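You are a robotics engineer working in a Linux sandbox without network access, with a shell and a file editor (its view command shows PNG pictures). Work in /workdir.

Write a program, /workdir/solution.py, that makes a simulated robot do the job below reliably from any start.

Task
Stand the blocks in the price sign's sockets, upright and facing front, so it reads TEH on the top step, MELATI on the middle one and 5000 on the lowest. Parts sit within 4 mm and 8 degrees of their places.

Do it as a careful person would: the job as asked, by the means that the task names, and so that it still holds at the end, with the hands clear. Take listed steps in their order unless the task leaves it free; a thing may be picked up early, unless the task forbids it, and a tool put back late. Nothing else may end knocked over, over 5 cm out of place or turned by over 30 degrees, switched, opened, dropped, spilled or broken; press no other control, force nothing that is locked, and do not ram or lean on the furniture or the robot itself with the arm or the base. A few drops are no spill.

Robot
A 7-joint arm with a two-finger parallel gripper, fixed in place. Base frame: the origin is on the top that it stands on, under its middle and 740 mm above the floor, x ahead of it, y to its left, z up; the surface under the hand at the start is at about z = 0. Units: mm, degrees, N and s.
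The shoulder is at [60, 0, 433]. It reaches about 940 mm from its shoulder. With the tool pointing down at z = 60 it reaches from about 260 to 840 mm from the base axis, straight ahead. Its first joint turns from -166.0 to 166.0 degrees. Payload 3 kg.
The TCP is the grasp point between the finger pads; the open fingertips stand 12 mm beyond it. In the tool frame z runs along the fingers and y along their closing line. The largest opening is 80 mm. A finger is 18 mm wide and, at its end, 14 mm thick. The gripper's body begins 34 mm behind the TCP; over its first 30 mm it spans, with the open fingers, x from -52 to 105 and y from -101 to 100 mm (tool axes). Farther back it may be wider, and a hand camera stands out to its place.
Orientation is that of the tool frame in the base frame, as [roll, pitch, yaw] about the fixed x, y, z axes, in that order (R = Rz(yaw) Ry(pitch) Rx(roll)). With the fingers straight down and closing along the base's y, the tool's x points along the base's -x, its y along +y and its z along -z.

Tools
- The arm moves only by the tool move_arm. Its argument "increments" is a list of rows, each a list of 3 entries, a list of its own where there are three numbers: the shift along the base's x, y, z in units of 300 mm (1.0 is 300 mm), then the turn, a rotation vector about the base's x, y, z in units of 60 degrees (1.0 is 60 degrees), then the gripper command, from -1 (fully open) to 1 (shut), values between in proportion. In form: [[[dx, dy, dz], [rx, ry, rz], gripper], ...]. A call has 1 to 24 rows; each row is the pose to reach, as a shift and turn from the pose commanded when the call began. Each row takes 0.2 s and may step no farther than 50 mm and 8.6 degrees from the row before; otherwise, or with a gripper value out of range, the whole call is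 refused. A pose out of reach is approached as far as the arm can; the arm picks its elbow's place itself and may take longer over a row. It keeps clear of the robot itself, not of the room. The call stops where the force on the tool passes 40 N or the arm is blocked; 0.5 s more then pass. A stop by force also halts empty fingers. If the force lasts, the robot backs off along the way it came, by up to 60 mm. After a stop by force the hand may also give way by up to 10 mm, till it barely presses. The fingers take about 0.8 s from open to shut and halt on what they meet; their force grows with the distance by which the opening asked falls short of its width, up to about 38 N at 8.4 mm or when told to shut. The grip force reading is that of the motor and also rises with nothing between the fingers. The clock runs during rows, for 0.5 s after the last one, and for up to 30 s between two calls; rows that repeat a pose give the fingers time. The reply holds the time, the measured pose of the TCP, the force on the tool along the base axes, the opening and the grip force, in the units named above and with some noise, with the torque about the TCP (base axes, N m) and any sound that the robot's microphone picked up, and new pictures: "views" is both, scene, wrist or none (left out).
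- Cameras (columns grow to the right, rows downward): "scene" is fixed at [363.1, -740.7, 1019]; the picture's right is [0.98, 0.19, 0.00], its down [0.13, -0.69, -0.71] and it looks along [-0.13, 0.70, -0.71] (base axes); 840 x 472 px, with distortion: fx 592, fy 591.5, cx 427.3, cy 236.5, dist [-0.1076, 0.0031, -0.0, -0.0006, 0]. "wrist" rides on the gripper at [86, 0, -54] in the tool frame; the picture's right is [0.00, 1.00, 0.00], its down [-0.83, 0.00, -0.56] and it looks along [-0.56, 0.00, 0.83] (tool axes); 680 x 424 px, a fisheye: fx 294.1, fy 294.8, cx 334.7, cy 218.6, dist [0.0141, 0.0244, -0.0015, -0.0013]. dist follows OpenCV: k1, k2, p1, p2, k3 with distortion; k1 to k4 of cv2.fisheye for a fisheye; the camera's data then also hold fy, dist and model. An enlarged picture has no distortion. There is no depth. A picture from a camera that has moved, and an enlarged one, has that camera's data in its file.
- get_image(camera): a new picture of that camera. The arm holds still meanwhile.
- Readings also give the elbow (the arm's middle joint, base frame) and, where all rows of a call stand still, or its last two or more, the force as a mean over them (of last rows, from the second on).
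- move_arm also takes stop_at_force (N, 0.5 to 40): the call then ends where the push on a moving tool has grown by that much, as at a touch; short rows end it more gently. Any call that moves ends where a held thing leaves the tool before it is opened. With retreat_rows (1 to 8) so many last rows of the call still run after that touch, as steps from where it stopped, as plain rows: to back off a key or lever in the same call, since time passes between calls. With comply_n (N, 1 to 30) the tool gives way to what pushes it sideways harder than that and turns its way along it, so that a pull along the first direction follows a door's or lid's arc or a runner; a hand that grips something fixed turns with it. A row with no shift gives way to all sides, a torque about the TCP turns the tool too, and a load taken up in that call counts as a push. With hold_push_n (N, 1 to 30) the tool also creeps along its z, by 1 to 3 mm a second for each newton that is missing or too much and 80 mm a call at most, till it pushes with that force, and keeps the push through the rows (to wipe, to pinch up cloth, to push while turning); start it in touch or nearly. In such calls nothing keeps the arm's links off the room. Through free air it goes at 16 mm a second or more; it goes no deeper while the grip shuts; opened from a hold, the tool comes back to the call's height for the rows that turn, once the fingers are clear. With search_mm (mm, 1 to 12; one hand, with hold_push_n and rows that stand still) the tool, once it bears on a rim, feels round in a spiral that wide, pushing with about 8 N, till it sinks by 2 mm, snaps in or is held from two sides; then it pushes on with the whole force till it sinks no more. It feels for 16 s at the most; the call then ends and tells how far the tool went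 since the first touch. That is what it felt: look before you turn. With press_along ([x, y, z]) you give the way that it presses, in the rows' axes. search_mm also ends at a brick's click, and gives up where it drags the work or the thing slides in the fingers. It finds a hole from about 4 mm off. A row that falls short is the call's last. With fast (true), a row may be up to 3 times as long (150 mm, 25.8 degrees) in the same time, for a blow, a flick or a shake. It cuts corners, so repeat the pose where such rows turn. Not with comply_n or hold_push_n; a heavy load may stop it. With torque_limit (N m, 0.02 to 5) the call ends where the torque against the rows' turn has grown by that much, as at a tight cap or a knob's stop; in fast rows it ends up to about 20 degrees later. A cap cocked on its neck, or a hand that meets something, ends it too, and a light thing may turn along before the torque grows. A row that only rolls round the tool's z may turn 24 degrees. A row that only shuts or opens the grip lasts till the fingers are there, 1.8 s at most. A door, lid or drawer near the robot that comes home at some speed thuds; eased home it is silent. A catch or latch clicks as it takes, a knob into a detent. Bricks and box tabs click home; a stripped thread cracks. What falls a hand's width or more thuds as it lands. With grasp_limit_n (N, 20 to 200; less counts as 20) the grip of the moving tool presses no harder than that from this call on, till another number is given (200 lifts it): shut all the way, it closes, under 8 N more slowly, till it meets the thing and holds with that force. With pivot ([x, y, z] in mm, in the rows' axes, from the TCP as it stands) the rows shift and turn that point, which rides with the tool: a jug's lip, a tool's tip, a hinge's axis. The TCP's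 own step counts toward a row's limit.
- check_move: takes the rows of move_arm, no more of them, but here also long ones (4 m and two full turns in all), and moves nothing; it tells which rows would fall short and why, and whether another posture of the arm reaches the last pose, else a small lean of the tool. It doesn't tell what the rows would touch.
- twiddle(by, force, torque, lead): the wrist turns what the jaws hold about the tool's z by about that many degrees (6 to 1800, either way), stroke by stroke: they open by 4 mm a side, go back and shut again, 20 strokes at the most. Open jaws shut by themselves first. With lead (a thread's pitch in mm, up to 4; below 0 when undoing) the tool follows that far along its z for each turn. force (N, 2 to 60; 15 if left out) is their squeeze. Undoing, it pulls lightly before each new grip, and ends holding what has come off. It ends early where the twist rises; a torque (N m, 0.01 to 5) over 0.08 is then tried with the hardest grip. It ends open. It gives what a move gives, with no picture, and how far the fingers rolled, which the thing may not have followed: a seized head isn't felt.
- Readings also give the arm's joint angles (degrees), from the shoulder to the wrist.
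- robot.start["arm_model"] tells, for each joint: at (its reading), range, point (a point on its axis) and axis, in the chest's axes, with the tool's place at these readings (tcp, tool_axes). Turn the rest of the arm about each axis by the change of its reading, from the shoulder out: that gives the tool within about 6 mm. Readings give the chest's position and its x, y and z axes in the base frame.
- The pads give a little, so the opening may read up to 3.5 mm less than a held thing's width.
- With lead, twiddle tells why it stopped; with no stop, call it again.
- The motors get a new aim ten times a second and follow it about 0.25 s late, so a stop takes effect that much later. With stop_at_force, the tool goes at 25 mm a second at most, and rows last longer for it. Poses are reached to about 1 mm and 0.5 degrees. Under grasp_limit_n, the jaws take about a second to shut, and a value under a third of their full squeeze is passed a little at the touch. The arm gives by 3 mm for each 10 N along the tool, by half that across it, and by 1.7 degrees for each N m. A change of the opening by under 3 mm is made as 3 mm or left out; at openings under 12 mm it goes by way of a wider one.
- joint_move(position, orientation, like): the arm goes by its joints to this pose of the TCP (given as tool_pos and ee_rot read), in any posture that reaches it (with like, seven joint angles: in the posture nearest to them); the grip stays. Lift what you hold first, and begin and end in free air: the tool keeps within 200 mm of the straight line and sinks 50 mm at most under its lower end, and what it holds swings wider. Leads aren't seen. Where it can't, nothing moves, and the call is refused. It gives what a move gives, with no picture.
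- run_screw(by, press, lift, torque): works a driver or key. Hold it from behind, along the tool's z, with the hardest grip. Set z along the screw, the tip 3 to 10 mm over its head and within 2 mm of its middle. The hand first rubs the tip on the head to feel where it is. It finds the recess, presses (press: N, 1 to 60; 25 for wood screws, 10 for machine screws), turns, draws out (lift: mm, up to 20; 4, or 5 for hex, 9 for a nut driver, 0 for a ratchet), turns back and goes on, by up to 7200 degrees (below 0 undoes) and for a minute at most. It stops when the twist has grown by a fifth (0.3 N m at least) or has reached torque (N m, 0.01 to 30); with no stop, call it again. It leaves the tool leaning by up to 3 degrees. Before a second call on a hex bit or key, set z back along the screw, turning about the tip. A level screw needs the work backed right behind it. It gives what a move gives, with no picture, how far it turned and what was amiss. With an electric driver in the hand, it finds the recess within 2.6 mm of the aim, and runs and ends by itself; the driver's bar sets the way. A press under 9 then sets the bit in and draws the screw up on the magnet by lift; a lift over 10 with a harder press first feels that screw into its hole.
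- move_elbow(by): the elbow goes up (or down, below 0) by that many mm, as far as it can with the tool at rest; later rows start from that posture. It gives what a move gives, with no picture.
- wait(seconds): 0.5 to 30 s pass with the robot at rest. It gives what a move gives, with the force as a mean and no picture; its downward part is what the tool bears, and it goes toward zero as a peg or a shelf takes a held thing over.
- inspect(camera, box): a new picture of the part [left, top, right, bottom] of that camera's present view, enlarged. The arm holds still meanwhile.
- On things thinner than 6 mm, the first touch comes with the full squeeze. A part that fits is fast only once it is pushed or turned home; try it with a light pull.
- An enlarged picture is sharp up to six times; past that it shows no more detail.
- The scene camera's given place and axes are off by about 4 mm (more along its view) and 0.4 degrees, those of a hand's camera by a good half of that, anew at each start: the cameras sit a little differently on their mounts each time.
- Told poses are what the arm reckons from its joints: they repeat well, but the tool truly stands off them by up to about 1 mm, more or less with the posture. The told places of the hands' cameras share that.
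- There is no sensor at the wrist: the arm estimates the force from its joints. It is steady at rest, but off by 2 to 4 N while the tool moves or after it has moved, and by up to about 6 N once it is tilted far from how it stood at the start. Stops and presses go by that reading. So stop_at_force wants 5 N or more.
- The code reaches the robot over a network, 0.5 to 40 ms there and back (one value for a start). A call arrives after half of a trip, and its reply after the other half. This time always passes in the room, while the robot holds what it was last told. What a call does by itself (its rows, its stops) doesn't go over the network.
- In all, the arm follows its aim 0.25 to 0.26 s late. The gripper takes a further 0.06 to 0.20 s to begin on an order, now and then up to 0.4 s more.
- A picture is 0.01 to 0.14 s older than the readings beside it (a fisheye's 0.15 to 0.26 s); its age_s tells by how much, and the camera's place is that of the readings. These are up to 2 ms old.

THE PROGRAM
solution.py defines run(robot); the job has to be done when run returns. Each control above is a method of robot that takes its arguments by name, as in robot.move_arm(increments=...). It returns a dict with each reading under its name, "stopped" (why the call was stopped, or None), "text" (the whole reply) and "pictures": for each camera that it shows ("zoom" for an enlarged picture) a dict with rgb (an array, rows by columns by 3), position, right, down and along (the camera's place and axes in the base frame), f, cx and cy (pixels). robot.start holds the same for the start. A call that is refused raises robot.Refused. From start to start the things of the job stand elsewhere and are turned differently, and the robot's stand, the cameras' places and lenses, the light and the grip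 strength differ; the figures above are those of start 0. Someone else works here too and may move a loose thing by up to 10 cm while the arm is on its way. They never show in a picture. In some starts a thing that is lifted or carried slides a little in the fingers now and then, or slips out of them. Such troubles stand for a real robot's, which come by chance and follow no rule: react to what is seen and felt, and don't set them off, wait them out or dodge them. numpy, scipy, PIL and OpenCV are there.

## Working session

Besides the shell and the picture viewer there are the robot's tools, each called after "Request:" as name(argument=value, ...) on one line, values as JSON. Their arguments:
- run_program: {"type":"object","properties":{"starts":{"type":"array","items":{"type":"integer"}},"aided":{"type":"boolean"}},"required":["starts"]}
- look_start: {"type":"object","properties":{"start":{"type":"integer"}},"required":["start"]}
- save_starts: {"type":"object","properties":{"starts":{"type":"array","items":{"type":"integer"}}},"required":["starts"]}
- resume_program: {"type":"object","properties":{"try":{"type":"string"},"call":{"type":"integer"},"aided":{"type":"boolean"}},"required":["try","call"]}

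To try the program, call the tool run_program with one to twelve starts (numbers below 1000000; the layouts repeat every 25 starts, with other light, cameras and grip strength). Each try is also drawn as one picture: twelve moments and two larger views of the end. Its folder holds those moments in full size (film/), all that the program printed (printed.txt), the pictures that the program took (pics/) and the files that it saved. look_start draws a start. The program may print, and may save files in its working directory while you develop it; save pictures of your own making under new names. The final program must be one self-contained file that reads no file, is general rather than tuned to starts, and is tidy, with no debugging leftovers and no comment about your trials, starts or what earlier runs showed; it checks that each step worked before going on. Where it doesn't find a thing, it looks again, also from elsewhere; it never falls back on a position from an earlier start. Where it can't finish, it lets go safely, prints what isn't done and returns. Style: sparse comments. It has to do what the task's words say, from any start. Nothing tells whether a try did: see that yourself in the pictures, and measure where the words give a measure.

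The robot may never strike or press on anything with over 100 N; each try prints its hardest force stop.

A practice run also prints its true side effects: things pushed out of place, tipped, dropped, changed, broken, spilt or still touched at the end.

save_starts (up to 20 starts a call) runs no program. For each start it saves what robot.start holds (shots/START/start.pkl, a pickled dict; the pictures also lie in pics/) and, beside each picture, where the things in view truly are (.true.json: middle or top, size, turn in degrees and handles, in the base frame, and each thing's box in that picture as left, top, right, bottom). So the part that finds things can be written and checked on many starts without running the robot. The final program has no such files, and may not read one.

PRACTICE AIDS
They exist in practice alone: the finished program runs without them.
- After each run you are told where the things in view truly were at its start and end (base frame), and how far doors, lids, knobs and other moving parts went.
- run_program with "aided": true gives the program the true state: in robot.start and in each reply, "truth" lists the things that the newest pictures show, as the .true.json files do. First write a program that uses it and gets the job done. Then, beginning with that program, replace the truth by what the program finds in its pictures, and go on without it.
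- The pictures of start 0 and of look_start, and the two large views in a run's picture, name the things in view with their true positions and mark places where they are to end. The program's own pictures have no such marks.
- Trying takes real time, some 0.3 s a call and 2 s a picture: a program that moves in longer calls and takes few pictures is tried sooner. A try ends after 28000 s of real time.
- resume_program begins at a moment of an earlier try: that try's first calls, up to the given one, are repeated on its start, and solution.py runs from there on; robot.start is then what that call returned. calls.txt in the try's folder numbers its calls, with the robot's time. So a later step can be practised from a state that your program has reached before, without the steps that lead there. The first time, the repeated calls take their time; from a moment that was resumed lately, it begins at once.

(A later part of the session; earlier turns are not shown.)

View /workdir/dev/t.png

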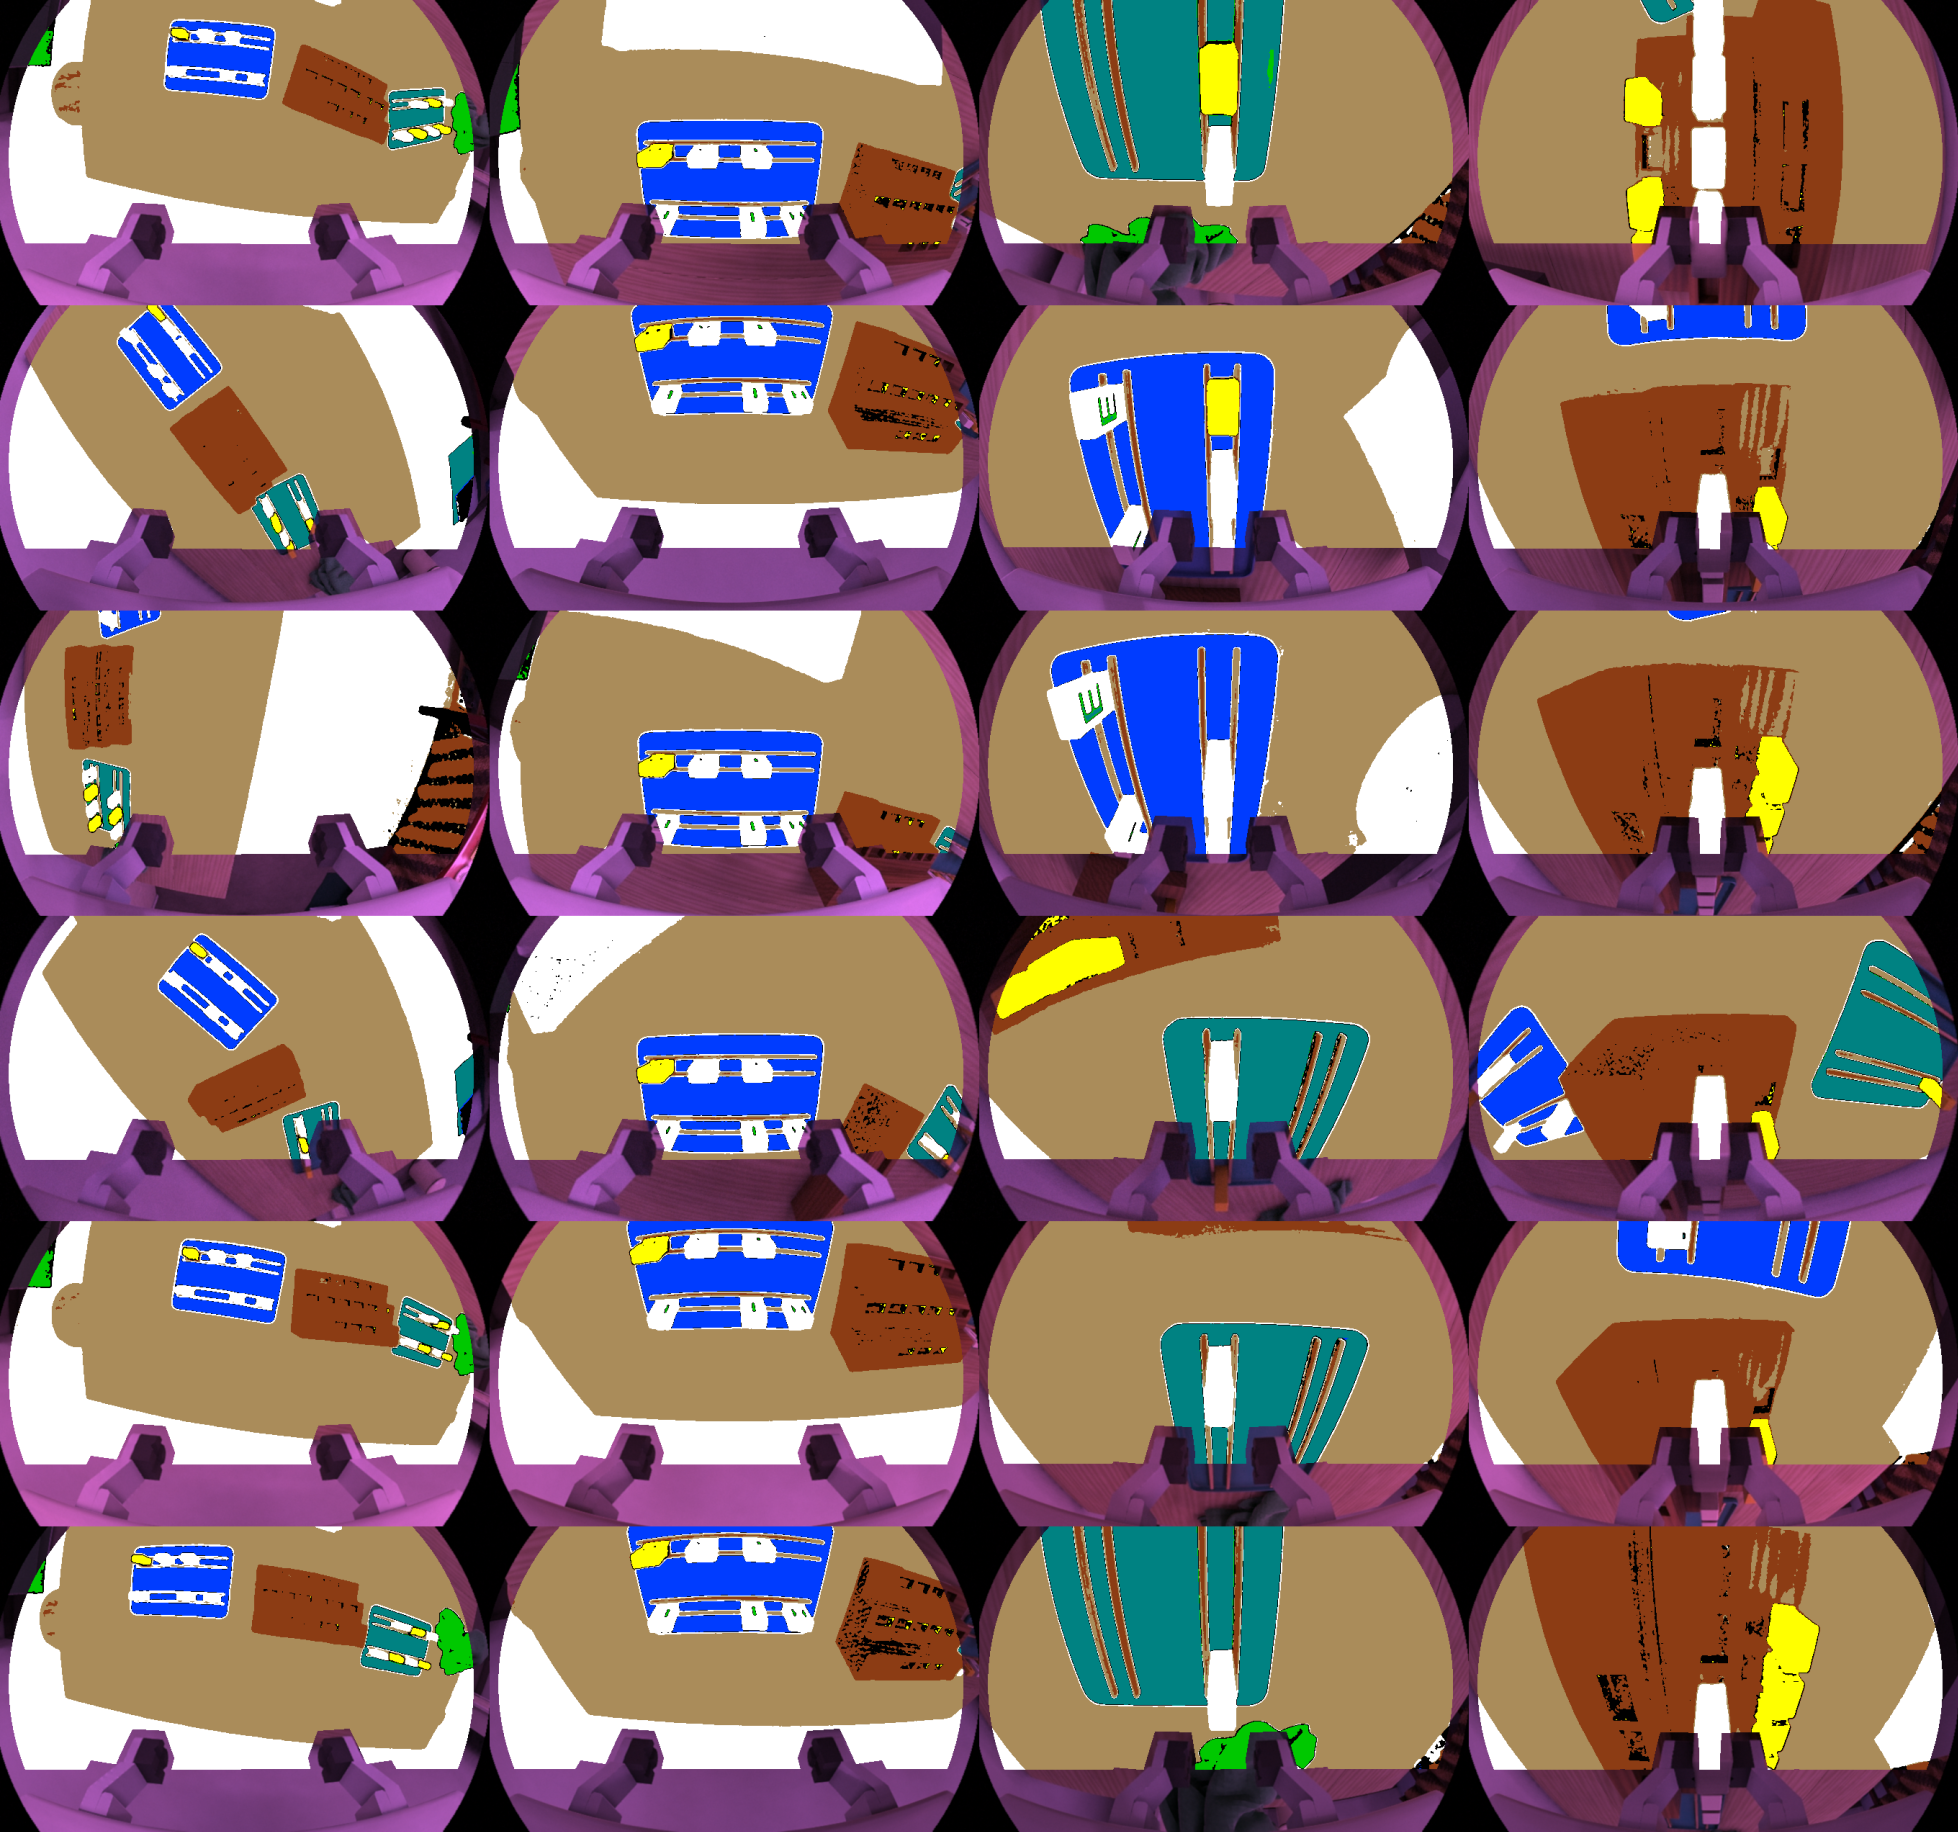

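```bash
cd /workdir; cat parts/a_geometry.py; echo -------; cat parts/b_kinematics.py
```

```text
"""Sets the letter and number blocks into the sockets of the stepped price sign."""
import itertools

import cv2
import numpy as np
from scipy.optimize import linear_sum_assignment
from scipy.sparse.csgraph import dijkstra
from scipy.spatial.transform import Rotation

# Frames of blocks and stand: x in reading direction, y to the back, z up. Units: mm, degrees.
ROWS = ("5000", "MELATI", "TEH")  # lowest step first: the palm overhangs the steps above
BLOCK = np.array([15.0, 8.0, 27.0])  # half sizes
SOCKET = np.array([15.7, 8.7])
SOCKET_DEPTH = 12.0
SOCKET_PITCH = 38.0
STEP_LENGTH, STEP_DEPTH, STEP_TOPS = 250.0, 50.0, (26.0, 58.0, 90.0)
TRAY_FLOOR, TRAY_RIM = 4.0, 13.0
SOCKETS = [(glyph, row, np.array([(i - (len(word) - 1) / 2) * SOCKET_PITCH,
                                  STEP_DEPTH * row - 58.0, STEP_TOPS[row]]))
           for row, word in enumerate(ROWS) for i, glyph in enumerate(word)]
UP = np.array([0.0, 0.0, 1.0])
CORNERS = np.array(list(itertools.product((-1.0, 1.0), repeat=3)))


class Trouble(Exception):
    """A step didn't work; look again and try anew."""


# ---------------------------------------------------------------- geometry

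def rot(axis, degrees):
    angle = np.radians(np.asarray(degrees, float))
    i, j = (axis + 1) % 3, (axis + 2) % 3
    R = np.zeros(angle.shape + (3, 3))
    R[..., axis, axis] = 1
    R[..., i, i] = R[..., j, j] = np.cos(angle)
    R[..., j, i] = np.sin(angle)
    R[..., i, j] = -np.sin(angle)
    return R


def frame(R=np.eye(3), p=(0, 0, 0)):
    R, p = np.asarray(R, float), np.asarray(p, float)
    T = np.zeros(np.broadcast_shapes(R.shape[:-2], p.shape[:-1]) + (4, 4))
    T[..., :3, :3], T[..., :3, 3], T[..., 3, 3] = R, p, 1
    return T


def inv(T):
    return np.linalg.inv(T)


def apply(T, points):
    return points @ np.swapaxes(T[..., :3, :3], -1, -2) + T[..., None, :3, 3]


def unit(v):
    return v / np.maximum(np.linalg.norm(v, axis=-1, keepdims=True), 1e-9)


def shifted(T, by):
    return frame(T[..., :3, :3], T[..., :3, 3] + by)


def nudged(T, change):
    """T shifted by change[:3] and turned about its own origin by the rotation vector change[3:]."""
    turn = Rotation.from_rotvec(change[..., 3:], degrees=True).as_matrix()
    return frame(turn @ T[..., :3, :3], T[..., :3, 3] + change[..., :3])


def difference(A, B):
    """The change that nudges B to A."""
    turn = Rotation.from_matrix(A[:3, :3] @ B[:3, :3].T).as_rotvec(degrees=True)
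    return np.r_[A[:3, 3] - B[:3, 3], turn]


def distance(A, B):
    return np.linalg.norm(A[..., :3, 3] - B[..., :3, 3], axis=-1)


def angle_between(a, b):
    return np.degrees(np.arccos(np.clip((unit(a) * unit(b)).sum(-1), -1, 1)))


def heading(v):
    return np.degrees(np.arctan2(v[1], v[0]))


def pointing_down(yaw, tilt=0.0, lean=0.0):
    return rot(2, yaw) @ rot(1, 180.0 + np.asarray(tilt)) @ rot(0, lean)


def box(low, high, T=np.eye(4)):
    low, high = np.array(low, float), np.array(high, float)
    return T @ frame(p=(low + high) / 2), np.abs(high - low) / 2


def stack(boxes):
    return (np.array([T for T, _ in boxes]).reshape(-1, 4, 4),
            np.array([half for _, half in boxes]).reshape(-1, 3))


def point_gap(points, T, half):
    local = np.einsum("...ij,...i->...j", T[..., :3, :3], points - T[..., :3, 3])
    over = np.abs(local) - half
    return np.linalg.norm(np.maximum(over, 0), axis=-1) + np.minimum(over.max(-1), 0)


def box_gap(TA, half_a, TB, half_b):
    """Gap between pairs of boxes along their best separating axis."""
    A, B = TA[:, :3, :3].transpose(0, 2, 1), TB[:, :3, :3].transpose(0, 2, 1)
    axes = np.concatenate([A, B, np.cross(A[:, :, None], B[:, None]).reshape(-1, 9, 3)], 1)
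    length = np.linalg.norm(axes, axis=-1)
    gap = (np.abs(axes @ (TA[:, :3, 3] - TB[:, :3, 3])[..., None])
           - np.abs(axes @ TA[:, :3, :3]) @ half_a[..., None]
           - np.abs(axes @ TB[:, :3, :3]) @ half_b[..., None])[..., 0]
    return np.where(length > 0.05, gap / np.maximum(length, 0.05), -np.inf).max(1)


def stand_boxes(T):
    return [box([-STEP_LENGTH / 2, STEP_DEPTH * (row - 1.5), 0],
                [STEP_LENGTH / 2, STEP_DEPTH * (row - 0.5), STEP_TOPS[row]], T) for row in range(3)]


def seat(stand, socket):
    """Pose of a block that stands in this socket."""
    return stand @ frame(p=SOCKETS[socket][2] + (BLOCK[2] - SOCKET_DEPTH) * UP)

-------

# ---------------------------------------------------------------- the robot's body

SHOULDER = np.array([60.0, 0.0, 433.0])
UPPER_ARM = np.array([82.5, 0.0, 316.0])
FOREARM = np.array([-82.5, 0.0, 384.0])
WRIST_TO_TCP = np.array([-88.0, 0.0, 207.0])
JOINT_RANGE = np.array([[-160, 160], [-95, 95], [-160, 160], [35, 171], [-160, 160], [-29, 125], [-204, 114]])
PLATE = box([-204, -136, 0], [144, 216, 100])
POLE = box([-210, 130, 100], [-126, 214, 1500])
TABLE = box([-2000, -2000, -100], [2000, 2000, 0])
BODY_RADII = np.array([75, 62, 60, 60, 60, 60, 60, 60])
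ARM_RADII = np.array([62, 62, 62, 60, 50, 35, 35, 50, 50, 48, 45])
OPEN = 80.0


def hand_boxes(opening):
    boxes = []
    for side in (1, -1):
        inner = side * opening / 2
        boxes += [box([-9, inner, -12], [9, inner + side * 14, 12]),
                  box([-11, inner + side * 2, -34], [11, inner + side * 27, -12])]
    return boxes + [box([-23, -101, -60], [23, 101, -34]), box([-32, -103, -112], [32, 103, -60]),
                    box([-52, -17, -82], [-28, 17, -45]), box([30, -7, -100], [90, 7, -68]),
                    box([-12, -13, -23], [12, 13, 0], frame(rot(1, -34), [86, 0, -54])),
                    box([-55, -104, -150], [55, 104, -112])]


def forward(q):
    """Tool pose, and the centres of balls that cover the trunk and the outer arm."""
    R1 = rot(2, q[..., 0])
    R3 = R1 @ rot(1, q[..., 1]) @ rot(2, q[..., 2])
    R5 = R3 @ rot(1, q[..., 3]) @ rot(2, q[..., 4])
    R6 = R5 @ rot(1, q[..., 5])
    elbow = SHOULDER + R3 @ UPPER_ARM
    wrist = elbow + R3 @ rot(1, q[..., 3]) @ FOREARM
    body = np.stack([SHOULDER + R @ np.array(v, float) for R, v in (
        (R1, [0, 0, -290]), (R1, [0, 0, -215]), (R1, [0, 0, -140]), (R1, [0, -40, -70]),
        (R1, [0, -65, 0]), (R1, [0, 65, 0]), (R3, [0, 0, 100]), (R3, [0, 0, 190]))], -2)
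    arm = np.stack([origin + R @ np.array(v, float) for origin, R, v in (
        (elbow, R3, [0, 55, 0]), (elbow, R3, [0, -55, 0]), (wrist, R5, [0, 0, -300]), (wrist, R5, [0, 0, -220]),
        (wrist, R5, [0, 45, -160]), (wrist, R5, [0, 80, -110]), (wrist, R5, [0, 90, -60]), (wrist, R5, [0, 75, 0]),
        (wrist, R5, [0, 0, 0]), (wrist, R6, [-88, 0, -35]), (wrist, R6, [-88, 0, 40]))], -2)
    return frame(R6 @ rot(2, q[..., 6]), wrist + R6 @ WRIST_TO_TCP), body, arm


def postures(T):
    """Joint angles that reach T, for a sweep of the last joint; NaN where there are none."""
    q7 = np.arange(JOINT_RANGE[6, 0], JOINT_RANGE[6, 1], 3.0)
    R6 = T[:3, :3] @ rot(2, -q7)
    reach = T[:3, 3] - R6 @ WRIST_TO_TCP - SHOULDER
    reach6 = np.einsum("nij,ni->nj", R6, reach)
    a, b = np.linalg.norm(UPPER_ARM), np.linalg.norm(FOREARM)
    straight = angle_between(UPPER_ARM, FOREARM)
    with np.errstate(invalid="ignore"):
        q4 = straight + np.degrees(np.arccos(((reach ** 2).sum(1) - a * a - b * b) / (2 * a * b)))
        reach4 = rot(1, -q4) @ UPPER_ARM + FOREARM
        spread = np.arccos(reach4[:, 2] / np.hypot(reach6[:, 0], reach6[:, 2]))
    found = []
    for wrist, shoulder in itertools.product((1, -1), repeat=2):
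        q6 = (np.degrees(wrist * spread - np.arctan2(reach6[:, 0], reach6[:, 2])) + 180) % 360 - 180
        reach5 = np.einsum("nij,nj->ni", rot(1, q6), reach6)
        q5 = (heading(reach4.T) - heading(reach5.T) + 180) % 360 - 180
        R3 = shoulder * R6 @ rot(1, -q6) @ rot(2, -q5) @ rot(1, -q4)
        q2 = shoulder * np.degrees(np.arccos(np.clip(shoulder * R3[:, 2, 2], -1, 1)))
        found.append(np.c_[heading(R3[:, :2, 2].T), q2, heading([-R3[:, 2, 0], R3[:, 2, 1]]), q4, q5, q6, q7])
    q = np.vstack(found)
    q[~((q >= JOINT_RANGE[:, 0]) & (q <= JOINT_RANGE[:, 1])).all(1)] = np.nan
    return q


def awkwardness(q):
    room = np.minimum(q - JOINT_RANGE[:, 0], JOINT_RANGE[:, 1] - q)
    return (3 * np.maximum(10 - room, 0).sum(-1) + 0.3 * np.abs(q[..., 2]) + 0.3 * np.abs(q[..., 4])
            + np.maximum(-q[..., 1] - 20, 0))


class Space:
    """Obstacles as boxes, and ways among them for the hand with what it holds."""

    FAR = 30.0

    def __init__(self, obstacles, opening, held=None):
        self.obstacles = stack(obstacles)
        self.hand = stack(hand_boxes(opening) + ([] if held is None else [(held, BLOCK)]))

    def hand_gap(self, T):
        parts, halves = T[:, None] @ self.hand[0], self.hand[1]
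        rough = point_gap(parts[:, :, None, :3, 3], *self.obstacles) - np.linalg.norm(halves, axis=1)[:, None]
        i, j, k = np.nonzero(rough < self.FAR)
        gap = np.full(len(T), self.FAR)
        np.minimum.at(gap, i, box_gap(parts[i, j], halves[j], self.obstacles[0][k], self.obstacles[1][k]))
        return gap

    def arm_gap(self, q):
        T, body, arm = forward(q)
        room = point_gap(arm[:, :, None], *self.obstacles).min(2) - ARM_RADII - 10
        hand = point_gap(body[:, :, None], (T[:, None] @ self.hand[0])[:, None], self.hand[1]).min(2) - BODY_RADII
        own = np.linalg.norm(body[:, :, None] - arm[:, None, 4:], axis=-1) - BODY_RADII[:, None] - ARM_RADII[4:]
        return np.minimum.reduce([room.min(1), hand.min(1) - 28, own.min((1, 2)) - 22, arm[:, 0, 2] - 380])

    def posture(self, poses, near):
        """Cost and joint angles at the first pose from which the arm also reaches the others."""
        q = np.array([postures(T) for T in poses])
        q = q[:, np.abs(q - q[0]).max((0, 2)) < 45]
        if q.size == 0:
            return np.inf, None
        gap = self.arm_gap(q.reshape(-1, 7)).reshape(q.shape[:2]).min(0)
        cost = awkwardness(q).max(0) + 2 * np.maximum(25 - gap, 0) + 0.25 * np.linalg.norm(q[0] - near, axis=1)
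        cost[gap < 3] = np.inf
        return cost.min(), q[0, cost.argmin()]

    def hop_is_clear(self, a, b):
        q = np.linspace(a, b, int(np.abs(b - a).max() / 2.5) + 3)
        T = forward(q)[0]
        p = T[:, :3, 3]
        astray = np.linalg.norm(p - np.linspace(p[0], p[-1], len(p)), axis=1).max()
        if astray > 150 or p[:, 2].min() < min(p[0, 2], p[-1, 2]) - 35:
            return False
        if angle_between(T[:, :3, 2], -UP).max() > angle_between(T[[0, -1], :3, 2], -UP).max() + 25:
            return False
        gap = np.minimum(self.hand_gap(T), self.arm_gap(q))
        need = np.minimum(gap[0] - 4 + 0.1 * distance(T, T[0]), gap[-1] - 4 + 0.1 * distance(T, T[-1]))
        return bool((gap >= np.minimum(need, 18)).all())

    def route(self, a, b):
        """Postures to go through from a to b, found lazily in a graph of raised postures."""
        if self.hop_is_clear(a, b):
            return [b]
        nodes = [a, b]
        for share, rise, out in itertools.product((0, 0.25, 0.5, 0.75, 1), (25, 70, 150), (0, 0.25, 0.6)):
            q = a + share * (b - a)
            T = forward(q)[0]
            radial = (T[:3, 3] - SHOULDER) * [1, 1, 0]
            level = np.interp(share, [0, 1], forward(np.array([a, b]))[0][:, 2, 3])
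            T = shifted(T, (level + rise - T[2, 3]) * UP + out * (430 * unit(radial) - radial))
            options = postures(T)
            options = options[np.isfinite(options[:, 0])]
            if len(options) and self.hand_gap(T[None])[0] > 12:
                cost = np.linalg.norm(options - q, axis=1) + 5 * np.maximum(20 - self.arm_gap(options), 0)
                nodes.append(options[cost.argmin()])
        nodes = np.array(nodes)
        length = np.linalg.norm(nodes[:, None] - nodes, axis=-1) + 20
        checked = set()
        while True:
            way = [1]
            before = dijkstra(length, indices=0, return_predecessors=True)[1]
            while way[0] > 0:
                way.insert(0, before[way[0]])
            if way[0] < 0:
                return None
            for i, j in zip(way, way[1:]):
                if (i, j) not in checked and not self.hop_is_clear(nodes[i], nodes[j]):
                    length[i, j] = 0
                    break
                checked.add((i, j))
            else:
                return list(nodes[way[1:]])
```

```bash
cd /workdir; cat parts/c_vision.py; echo -------; cat dev/vt.py; echo ------; cat dev/util.py; echo ------; cat dev/log.py; echo -----; ls . dev parts; cat dev/truth.py | head -20
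```

```text
# ---------------------------------------------------------------- pictures

# Materials by log(R/G) and log(B/G), counted from the table's own values, and their spread.
MATERIALS = {"table": (0.0, 0.0, 0.06), "white": (-0.09, 0.12, 0.07), "yellow": (0.1, -0.85, 0.2),
             "stand": (0.19, -0.13, 0.07), "teal": (-0.78, 0.19, 0.15), "blue": (-0.46, 0.52, 0.13),
             "cloth": (-0.58, -0.11, 0.1)}
TABLE_TINT = np.array([0.12, -0.2])


def chroma(rgb):
    smooth = cv2.GaussianBlur(rgb.astype(np.float32), (0, 0), 0.9) + 4
    return np.log(smooth[..., [0, 2]] / smooth[..., 1:2])


def table_tint(pictures):
    """The most common tint near that of light wood: it gives the camera's colour cast."""
    tints = np.vstack([chroma(picture["rgb"])[::4, ::4].reshape(-1, 2) for picture in pictures])
    tint = TABLE_TINT
    for radius in (0.13, 0.1, 0.07, 0.05, 0.05):
        near = np.linalg.norm(tints - tint, axis=1) < radius
        tint = np.median(tints[near], axis=0) if near.any() else tint
    return tint


def told_pose(picture):
    axes = np.array([picture["right"], picture["down"], picture["along"]]).T
    return frame(Rotation.from_matrix(axes).as_matrix(), picture["position"])


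class View:
    """A picture of the hand camera, with its geometry and the material of each pixel."""

    def __init__(self, picture, pose, tint, hand):
        self.pose, self.hand = pose, hand
        self.f = np.array([picture["f"], picture.get("fy", picture["f"])])
        self.centre = np.array([picture["cx"], picture["cy"]])
        self.lens = np.r_[picture["dist"][::-1], 1] if picture.get("model") == "fisheye" else None
        self.rgb = picture["rgb"].astype(np.float32)
        tints = chroma(self.rgb) - tint
        self.offness = {name: (np.hypot(tints[..., 0] - a, tints[..., 1] - b) / spread).astype(np.float32)
                        for name, (a, b, spread) in MATERIALS.items()}
        self.best = np.minimum(np.min(list(self.offness.values()), axis=0), 2.5)
        self.valid = np.ones(self.rgb.shape[:2], np.uint8)
        if self.lens is not None:
            rows, columns = np.indices(self.valid.shape)
            self.valid[np.hypot(columns - self.centre[0], rows - self.centre[1]) > 0.475 * columns.shape[1]] = 0
        self.valid[self.cover(hand, 2) > 0] = 0

    @property
    def eye(self):
        return self.pose[:3, 3]

    def project(self, points):
        p = (points - self.eye) @ self.pose[:3, :3]
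        if self.lens is None:
            return p[..., :2] / np.maximum(p[..., 2:], 1.0) * self.f + self.centre
        angle = np.minimum(np.arctan2(np.hypot(p[..., :1], p[..., 1:2]), p[..., 2:]), 1.45)
        return unit(p[..., :2]) * angle * np.polyval(self.lens, angle ** 2) * self.f + self.centre

    def rays(self, pixels):
        p = (pixels - self.centre) / self.f
        if self.lens is not None:
            angles = np.linspace(0, 1.45, 300)
            radius = np.linalg.norm(p, axis=-1, keepdims=True)
            p = unit(p) * np.tan(np.interp(radius, angles * np.polyval(self.lens, angles ** 2), angles))
        return unit(np.concatenate([p, np.ones_like(p[..., :1])], -1) @ self.pose[:3, :3].T)

    def at_height(self, pixels, z):
        rays = self.rays(pixels)
        return self.eye + rays * ((z - self.eye[2]) / np.minimum(rays[..., 2], -0.05))[..., None]

    def read(self, image, points):
        """The image's values where these points show; 0 outside."""
        pixels = np.clip(np.rint(self.project(points)) + 1, 0, np.array(image.shape[1::-1]) + 1).astype(int)
        return cv2.copyMakeBorder(image, 1, 1, 1, 1, cv2.BORDER_CONSTANT)[pixels[..., 1], pixels[..., 0]]

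    def mask(self, material):
        return ((self.offness[material] <= self.best) & (self.valid > 0)).astype(np.uint8)

    def cover(self, boxes, margin):
        """Mask of the pixels that these boxes take up."""
        mask = np.zeros(self.rgb.shape[:2], np.uint8)
        for T, half in boxes:
            points = apply(T, BOX_EDGES * (half + margin))
            points = points[(points - self.eye) @ self.pose[:3, 2] > 5]
            if len(points) > 2:
                for part in np.array_split(points[np.argsort(points @ T[:3, half.argmax()])], 1):
                    cv2.fillConvexPoly(mask, cv2.convexHull(np.rint(self.project(part)).astype(np.int32)), 1)
        return mask


def sample(image, pixels):
    pixels = pixels.astype(np.float32)
    return cv2.remap(image, pixels[..., 0], pixels[..., 1], cv2.INTER_LINEAR, borderMode=cv2.BORDER_REPLICATE)


def hidden(points, eye, boxes, margin=0.0):
    """Whether one of the boxes stands between each point and the eye."""
    T, half = stack(boxes)
    start = np.einsum("kij,nki->nkj", T[:, :3, :3], points[:, None] - T[:, :3, 3])
    way = np.einsum("kij,ni->nkj", T[:, :3, :3], eye - points) + 1e-9
    a, b = (-half - margin - start) / way, (half + margin - start) / way
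    return (np.maximum(np.minimum(a, b).max(-1), 0) < np.minimum(np.maximum(a, b).min(-1), 1)).any(1)
-------
import sys; sys.path.insert(0,'/workdir/dev')
from util import *
exec(source('a','b'))
BOX_EDGES=np.array([np.roll([t,a,b],k) for k in range(3) for a in(-1,1) for b in (-1,1) for t in np.linspace(-1,1,7)])
exec(source('c'))
RUNS=['007','015_start33','016_start27','016_start46','016_start34','016_start42','016_start31']
def toolpose(s): return frame(Rotation.from_euler('xyz',s['ee_rot'],degrees=True).as_matrix(),s['tool_pos'])
def mk(r,tint,fix=np.eye(4)):
    p=list(r['pictures'].values())[0]; T=toolpose(r['state'])
    v=View(p,told_pose(p)@fix,tint,[(T@B,h) for B,h in hand_boxes(r['state']['grip_width'])[:5]]); v.tool=T; v.r=r
    return v
def tagged(L,t): return [r for n,kw,r in L if r.get('tag')==t]
COL={'table':(90,140,170),'white':(255,255,255),'yellow':(0,255,255),'stand':(20,60,140),'teal':(130,130,0),'blue':(255,60,0),'cloth':(0,200,0)}
def classes(v):
    o=np.zeros(v.rgb.shape,np.uint8)
    for k,c in COL.items(): o[v.mask(k)>0]=c
    o[v.valid==0]=(v.rgb[...,::-1][v.valid==0]*[1,.5,1]).astype(np.uint8)
    return o
------
import pickle, glob, sys, os
import numpy as np, cv2
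np.set_printoptions(precision=2,suppress=True,linewidth=200)
def source(*names):
    fs=sorted(glob.glob('/workdir/parts/*.py'))
    return '\n'.join(open(f).read() for f in fs if not names or os.path.basename(f)[0] in names)
def loadlog(d):
    if not os.path.isdir(d): d=sorted(glob.glob(f'/workdir/runs/{d}*'))[0]
    L=pickle.load(open(d+'/log.pkl','rb'))
    for _,_,r in L:
        for p in r.get('pictures',{}).values(): p['rgb']=cv2.imdecode(p['png'],1)
    return L
def sheet(ims,n,f='/workdir/dev/t.png',scale=1):
    h=max(i.shape[0] for i in ims); w=max(i.shape[1] for i in ims)
    ims=[cv2.copyMakeBorder(i,0,h-i.shape[0],0,w-i.shape[1],0) for i in ims]
    while len(ims)%n: ims.append(ims[0]*0)
    a=np.vstack([np.hstack(ims[i:i+n]) for i in range(0,len(ims),n)])
    cv2.imwrite(f,cv2.resize(a,None,fx=scale,fy=scale,interpolation=cv2.INTER_AREA))
------

# ---- development only: records every call
import pickle as _pk, time as _tm
class _Log:
    def __init__(s, robot):
        s._r = robot; s.start = robot.start; s.Refused = robot.Refused; s.calls = [('start', {}, robot.start)]; s.n = 0
    def __getattr__(s, name):
        f = getattr(s._r, name)
        def call(**kw):
            s.n += 1
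            try:
                r = f(**kw)
            except s.Refused as e:
                print('   REFUSED', name, e); raise
            s.calls.append((name, kw, r))
            if r.get('stopped') or 'sound' in r['text']:
                print('   [%d] %s t=%s STOPPED: %s' % (s.n, name, r.get('t'), r.get('stopped')), [l for l in r['text'].split('\n') if 'sound' in l])
            return r
        return call
_run = run
def run(robot):
    global LOG
    LOG = _Log(robot); t0 = _tm.time(); c0 = _tm.process_time()
    try:
        _run(LOG)
    finally:
        print('real %.0f s, cpu %.0f s' % (_tm.time() - t0, _tm.process_time() - c0))
        for _, _, r in LOG.calls:
            for p in r.get('pictures', {}).values():
                p['png'] = cv2.imencode('.png', p.pop('rgb'))[1]
        _pk.dump(LOG.calls, open('log.pkl', 'wb'))
-----
.:
dev
parts
pics
runs
shots
solution.py
start0

dev:
cam.py
col.py
exp3.py
exp4.py
exp5.py
exp6.py
exp7.py
exparm.py
feas.py
jm.py
kin.py
layouts.pkl
log.py
mktruth.py
sc0.png
sc18.png
sc9.png
sheet.py
t.png
truth.py
util.py
vt.py
wr0.png
wr12.png

parts:
a_geometry.py
b_kinematics.py
c_vision.py
TRUTH={0: {'stepped sign stand': {'centre': [315.0, 190.0], 'yaw': -90.0}, 'teal letter tray': {'centre': [288.31, 477.77], 'yaw': -94.25}, 'blue letter tray': {'centre': [294.56, -105.01], 'yaw': -87.4}}, 1: {'stepped sign stand': {'centre': [324.0, 286.0], 'yaw': -89.0}, 'teal letter tray': {'centre': [289.03, 572.03], 'yaw': -88.89}, 'blue letter tray': {'centre': [295.5, 17.49], 'yaw': -88.01}}, 2: {'stepped sign stand': {'centre': [487.0, 58.0], 'yaw': -135.0}, 'blue letter tray': {'centre': [284.49, -139.82], 'yaw': -133.52}, 'teal letter tray': {'centre': [671.19, 257.66], 'yaw': -141.83}}, 3: {'stepped sign stand': {'centre':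 [279.0, 281.0], 'yaw': -86.0}, 'teal letter tray': {'centre': [309.6, 577.88], 'yaw': -96.3}, 'blue letter tray': {'centre': [308.5, 4.98], 'yaw': -86.03}}, 4: {'stepped sign stand': {'centre': [470.0, 63.0], 'yaw': -136.0}, 'blue letter tray': {'centre': [284.12, -142.49], 'yaw': -130.56}, 'teal letter tray': {'centre': [678.75, 264.32], 'yaw': -130.37}}, 5: {'stepped sign stand': {'centre': [497.0, 60.0], 'yaw': -129.0}, 'blue letter tray': {'centre': [287.49, -128.75], 'yaw': -128.28}, 'teal letter tray': {'centre': [695.14, 291.5], 'yaw': -146.54}}, 6: {'stepped sign stand': {'centre': [309.0, 200.0], 'yaw': -85.0}, 'teal letter tray': {'centre': [332.04, 501.55], 'yaw': -86.9}, 'blue letter tray': {'centre': [300.95, -104.36], 'yaw': -85.73}}, 7: {'stepped sign stand': {'centre': [284.0, 384.0], 'yaw': -84.0}, 'teal letter tray': {'centre': [304.21, 707.0], 'yaw': -98.22}, 'blue letter tray': {'centre': [292.06, 105.27], 'yaw': -83.42}}, 8: {'stepped sign stand': {'centre': [322.0, 288.0], 'yaw': -97.0}, 'teal letter tray': {'centre': [310.15, 583.24], 'yaw': -69.88}, 'blue letter tray': {'centre': [298.98, -8.51], 'yaw': -86.92}}, 9: {'stepped sign stand': {'centre': [571.0, 116.0], 'yaw': 126.0}, 'blue letter tray': {'centre': [342.49, -5.99], 'yaw': -122.22}, 'teal letter tray': {'centre': [708.02, 344.95], 'yaw': -153.76}}, 10: {'stepped sign stand': {'centre': [497.0, 59.0], 'yaw': -133.0}, 'blue letter tray': {'centre': [277.22, -144.97], 'yaw': -128.79}, 'teal letter tray': {'centre': [714.93, 276.52], 'yaw': -149.0}}, 11: {'stepped sign stand': {'centre': [533.0, 94.0], 'yaw': -131.0}, 'blue letter tray': {'centre': [307.97, -107.0], 'yaw': -139.06}, 'teal letter tray': {'centre': [739.33, 322.68], 'yaw': -150.87}}, 12: {'stepped sign stand': {'centre': [544.0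, 73.0], 'yaw': -150.0}, 'blue letter tray': {'centre': [323.5, -90.5], 'yaw': -134.99}, 'teal letter tray': {'centre': [724.05, 313.01], 'yaw': -133.44}}, 13: {'stepped sign stand': {'centre': [305.0, 282.0], 'yaw': -88.0}, 'teal letter tray': {'centre': [295.01, 584.03], 'yaw': -90.28}, 'blue letter tray': {'centre': [291.23, 9.12], 'yaw': -84.42}}, 14: {'stepped sign stand': {'centre': [302.0, 187.0], 'yaw': -95.0}, 'teal letter tray': {'centre': [302.71, 493.5], 'yaw': -100.8}, 'blue letter tray': {'centre': [297.93, -101.18], 'yaw': -86.62}}, 15: {'stepped sign stand': {'centre': [257.0, 289.0], 'yaw': -92.0}, 'teal letter tray': {'centre': [292.15, 599.85], 'yaw': -99.24}, 'blue letter tray': {'centre': [292.5, 15.0], 'yaw': -90.0}}, 16: {'stepped sign stand': {'centre': [499.0, 53.0], 'yaw': -135.0}, 'blue letter tray': {'centre': [289.99, -145.69], 'yaw': -130.85}, 'teal letter tray': {'centre': [708.1, 275.52], 'yaw': -147.8}}, 17: {'stepped sign stand': {'centre': [302.0, 294.0], 'yaw': -83.0}, 'teal letter tray': {'centre': [293.49, 604.51], 'yaw': -89.4}, 'blue letter tray': {'centre': [297.27, 13.5], 'yaw': -89.64}}, 18: {'stepped sign stand': {'centre': [255.0, 381.0], 'yaw': -86.0}, 'teal letter tray': {'centre': [290.29, 672.62], 'yaw': -96.45}, 'blue letter tray': {'centre': [295.3, 109.49], 'yaw': -87.85}}, 19: {'stepped sign stand': {'centre': [280.0, 393.0], 'yaw': -98.0}, 'teal letter tray': {'centre': [309.2, 705.49], 'yaw': -95.48}, 'blue letter tray': {'centre': [295.94, 116.66], 'yaw': -87.65}}, 20: {'stepped sign stand': {'centre': [391.0, 30.0], 'yaw': -137.0}, 'blue letter tray': {'centre': [216.94, -184.48], 'yaw': -130.46}, 'teal letter tray': {'centre': [636.14, 209.5], 'yaw': -142.96}}, 21: {'stepped sign stand': {'centre': [396.0, -299.0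], 'yaw': -175.0}, 'blue letter tray': {'centre': [102.45, -289.79], 'yaw': -160.59}, 'teal letter tray': {'centre': [707.02, -305.91], 'yaw': 177.24}}, 22: {'stepped sign stand': {'centre': [492.0, 73.0], 'yaw': -133.0}, 'blue letter tray': {'centre': [296.37, -138.65], 'yaw': -120.23}, 'teal letter tray': {'centre': [713.62, 270.51], 'yaw': -118.32}}, 23: {'stepped sign stand': {'centre': [306.0, -98.0], 'yaw': -91.0}, 'teal letter tray': {'centre': [316.5, 206.02], 'yaw': -87.41}, 'blue letter tray': {'centre': [290.87, -396.9], 'yaw': -83.3}}, 24: {'stepped sign stand': {'centre': [446.0, -319.0], 'yaw': 179.0}, 'blue letter tray': {'centre': [174.6, -289.77], 'yaw': 173.46}, 'teal letter tray': {'centre': [727.5, -285.39], 'yaw': -177.89}}}
```

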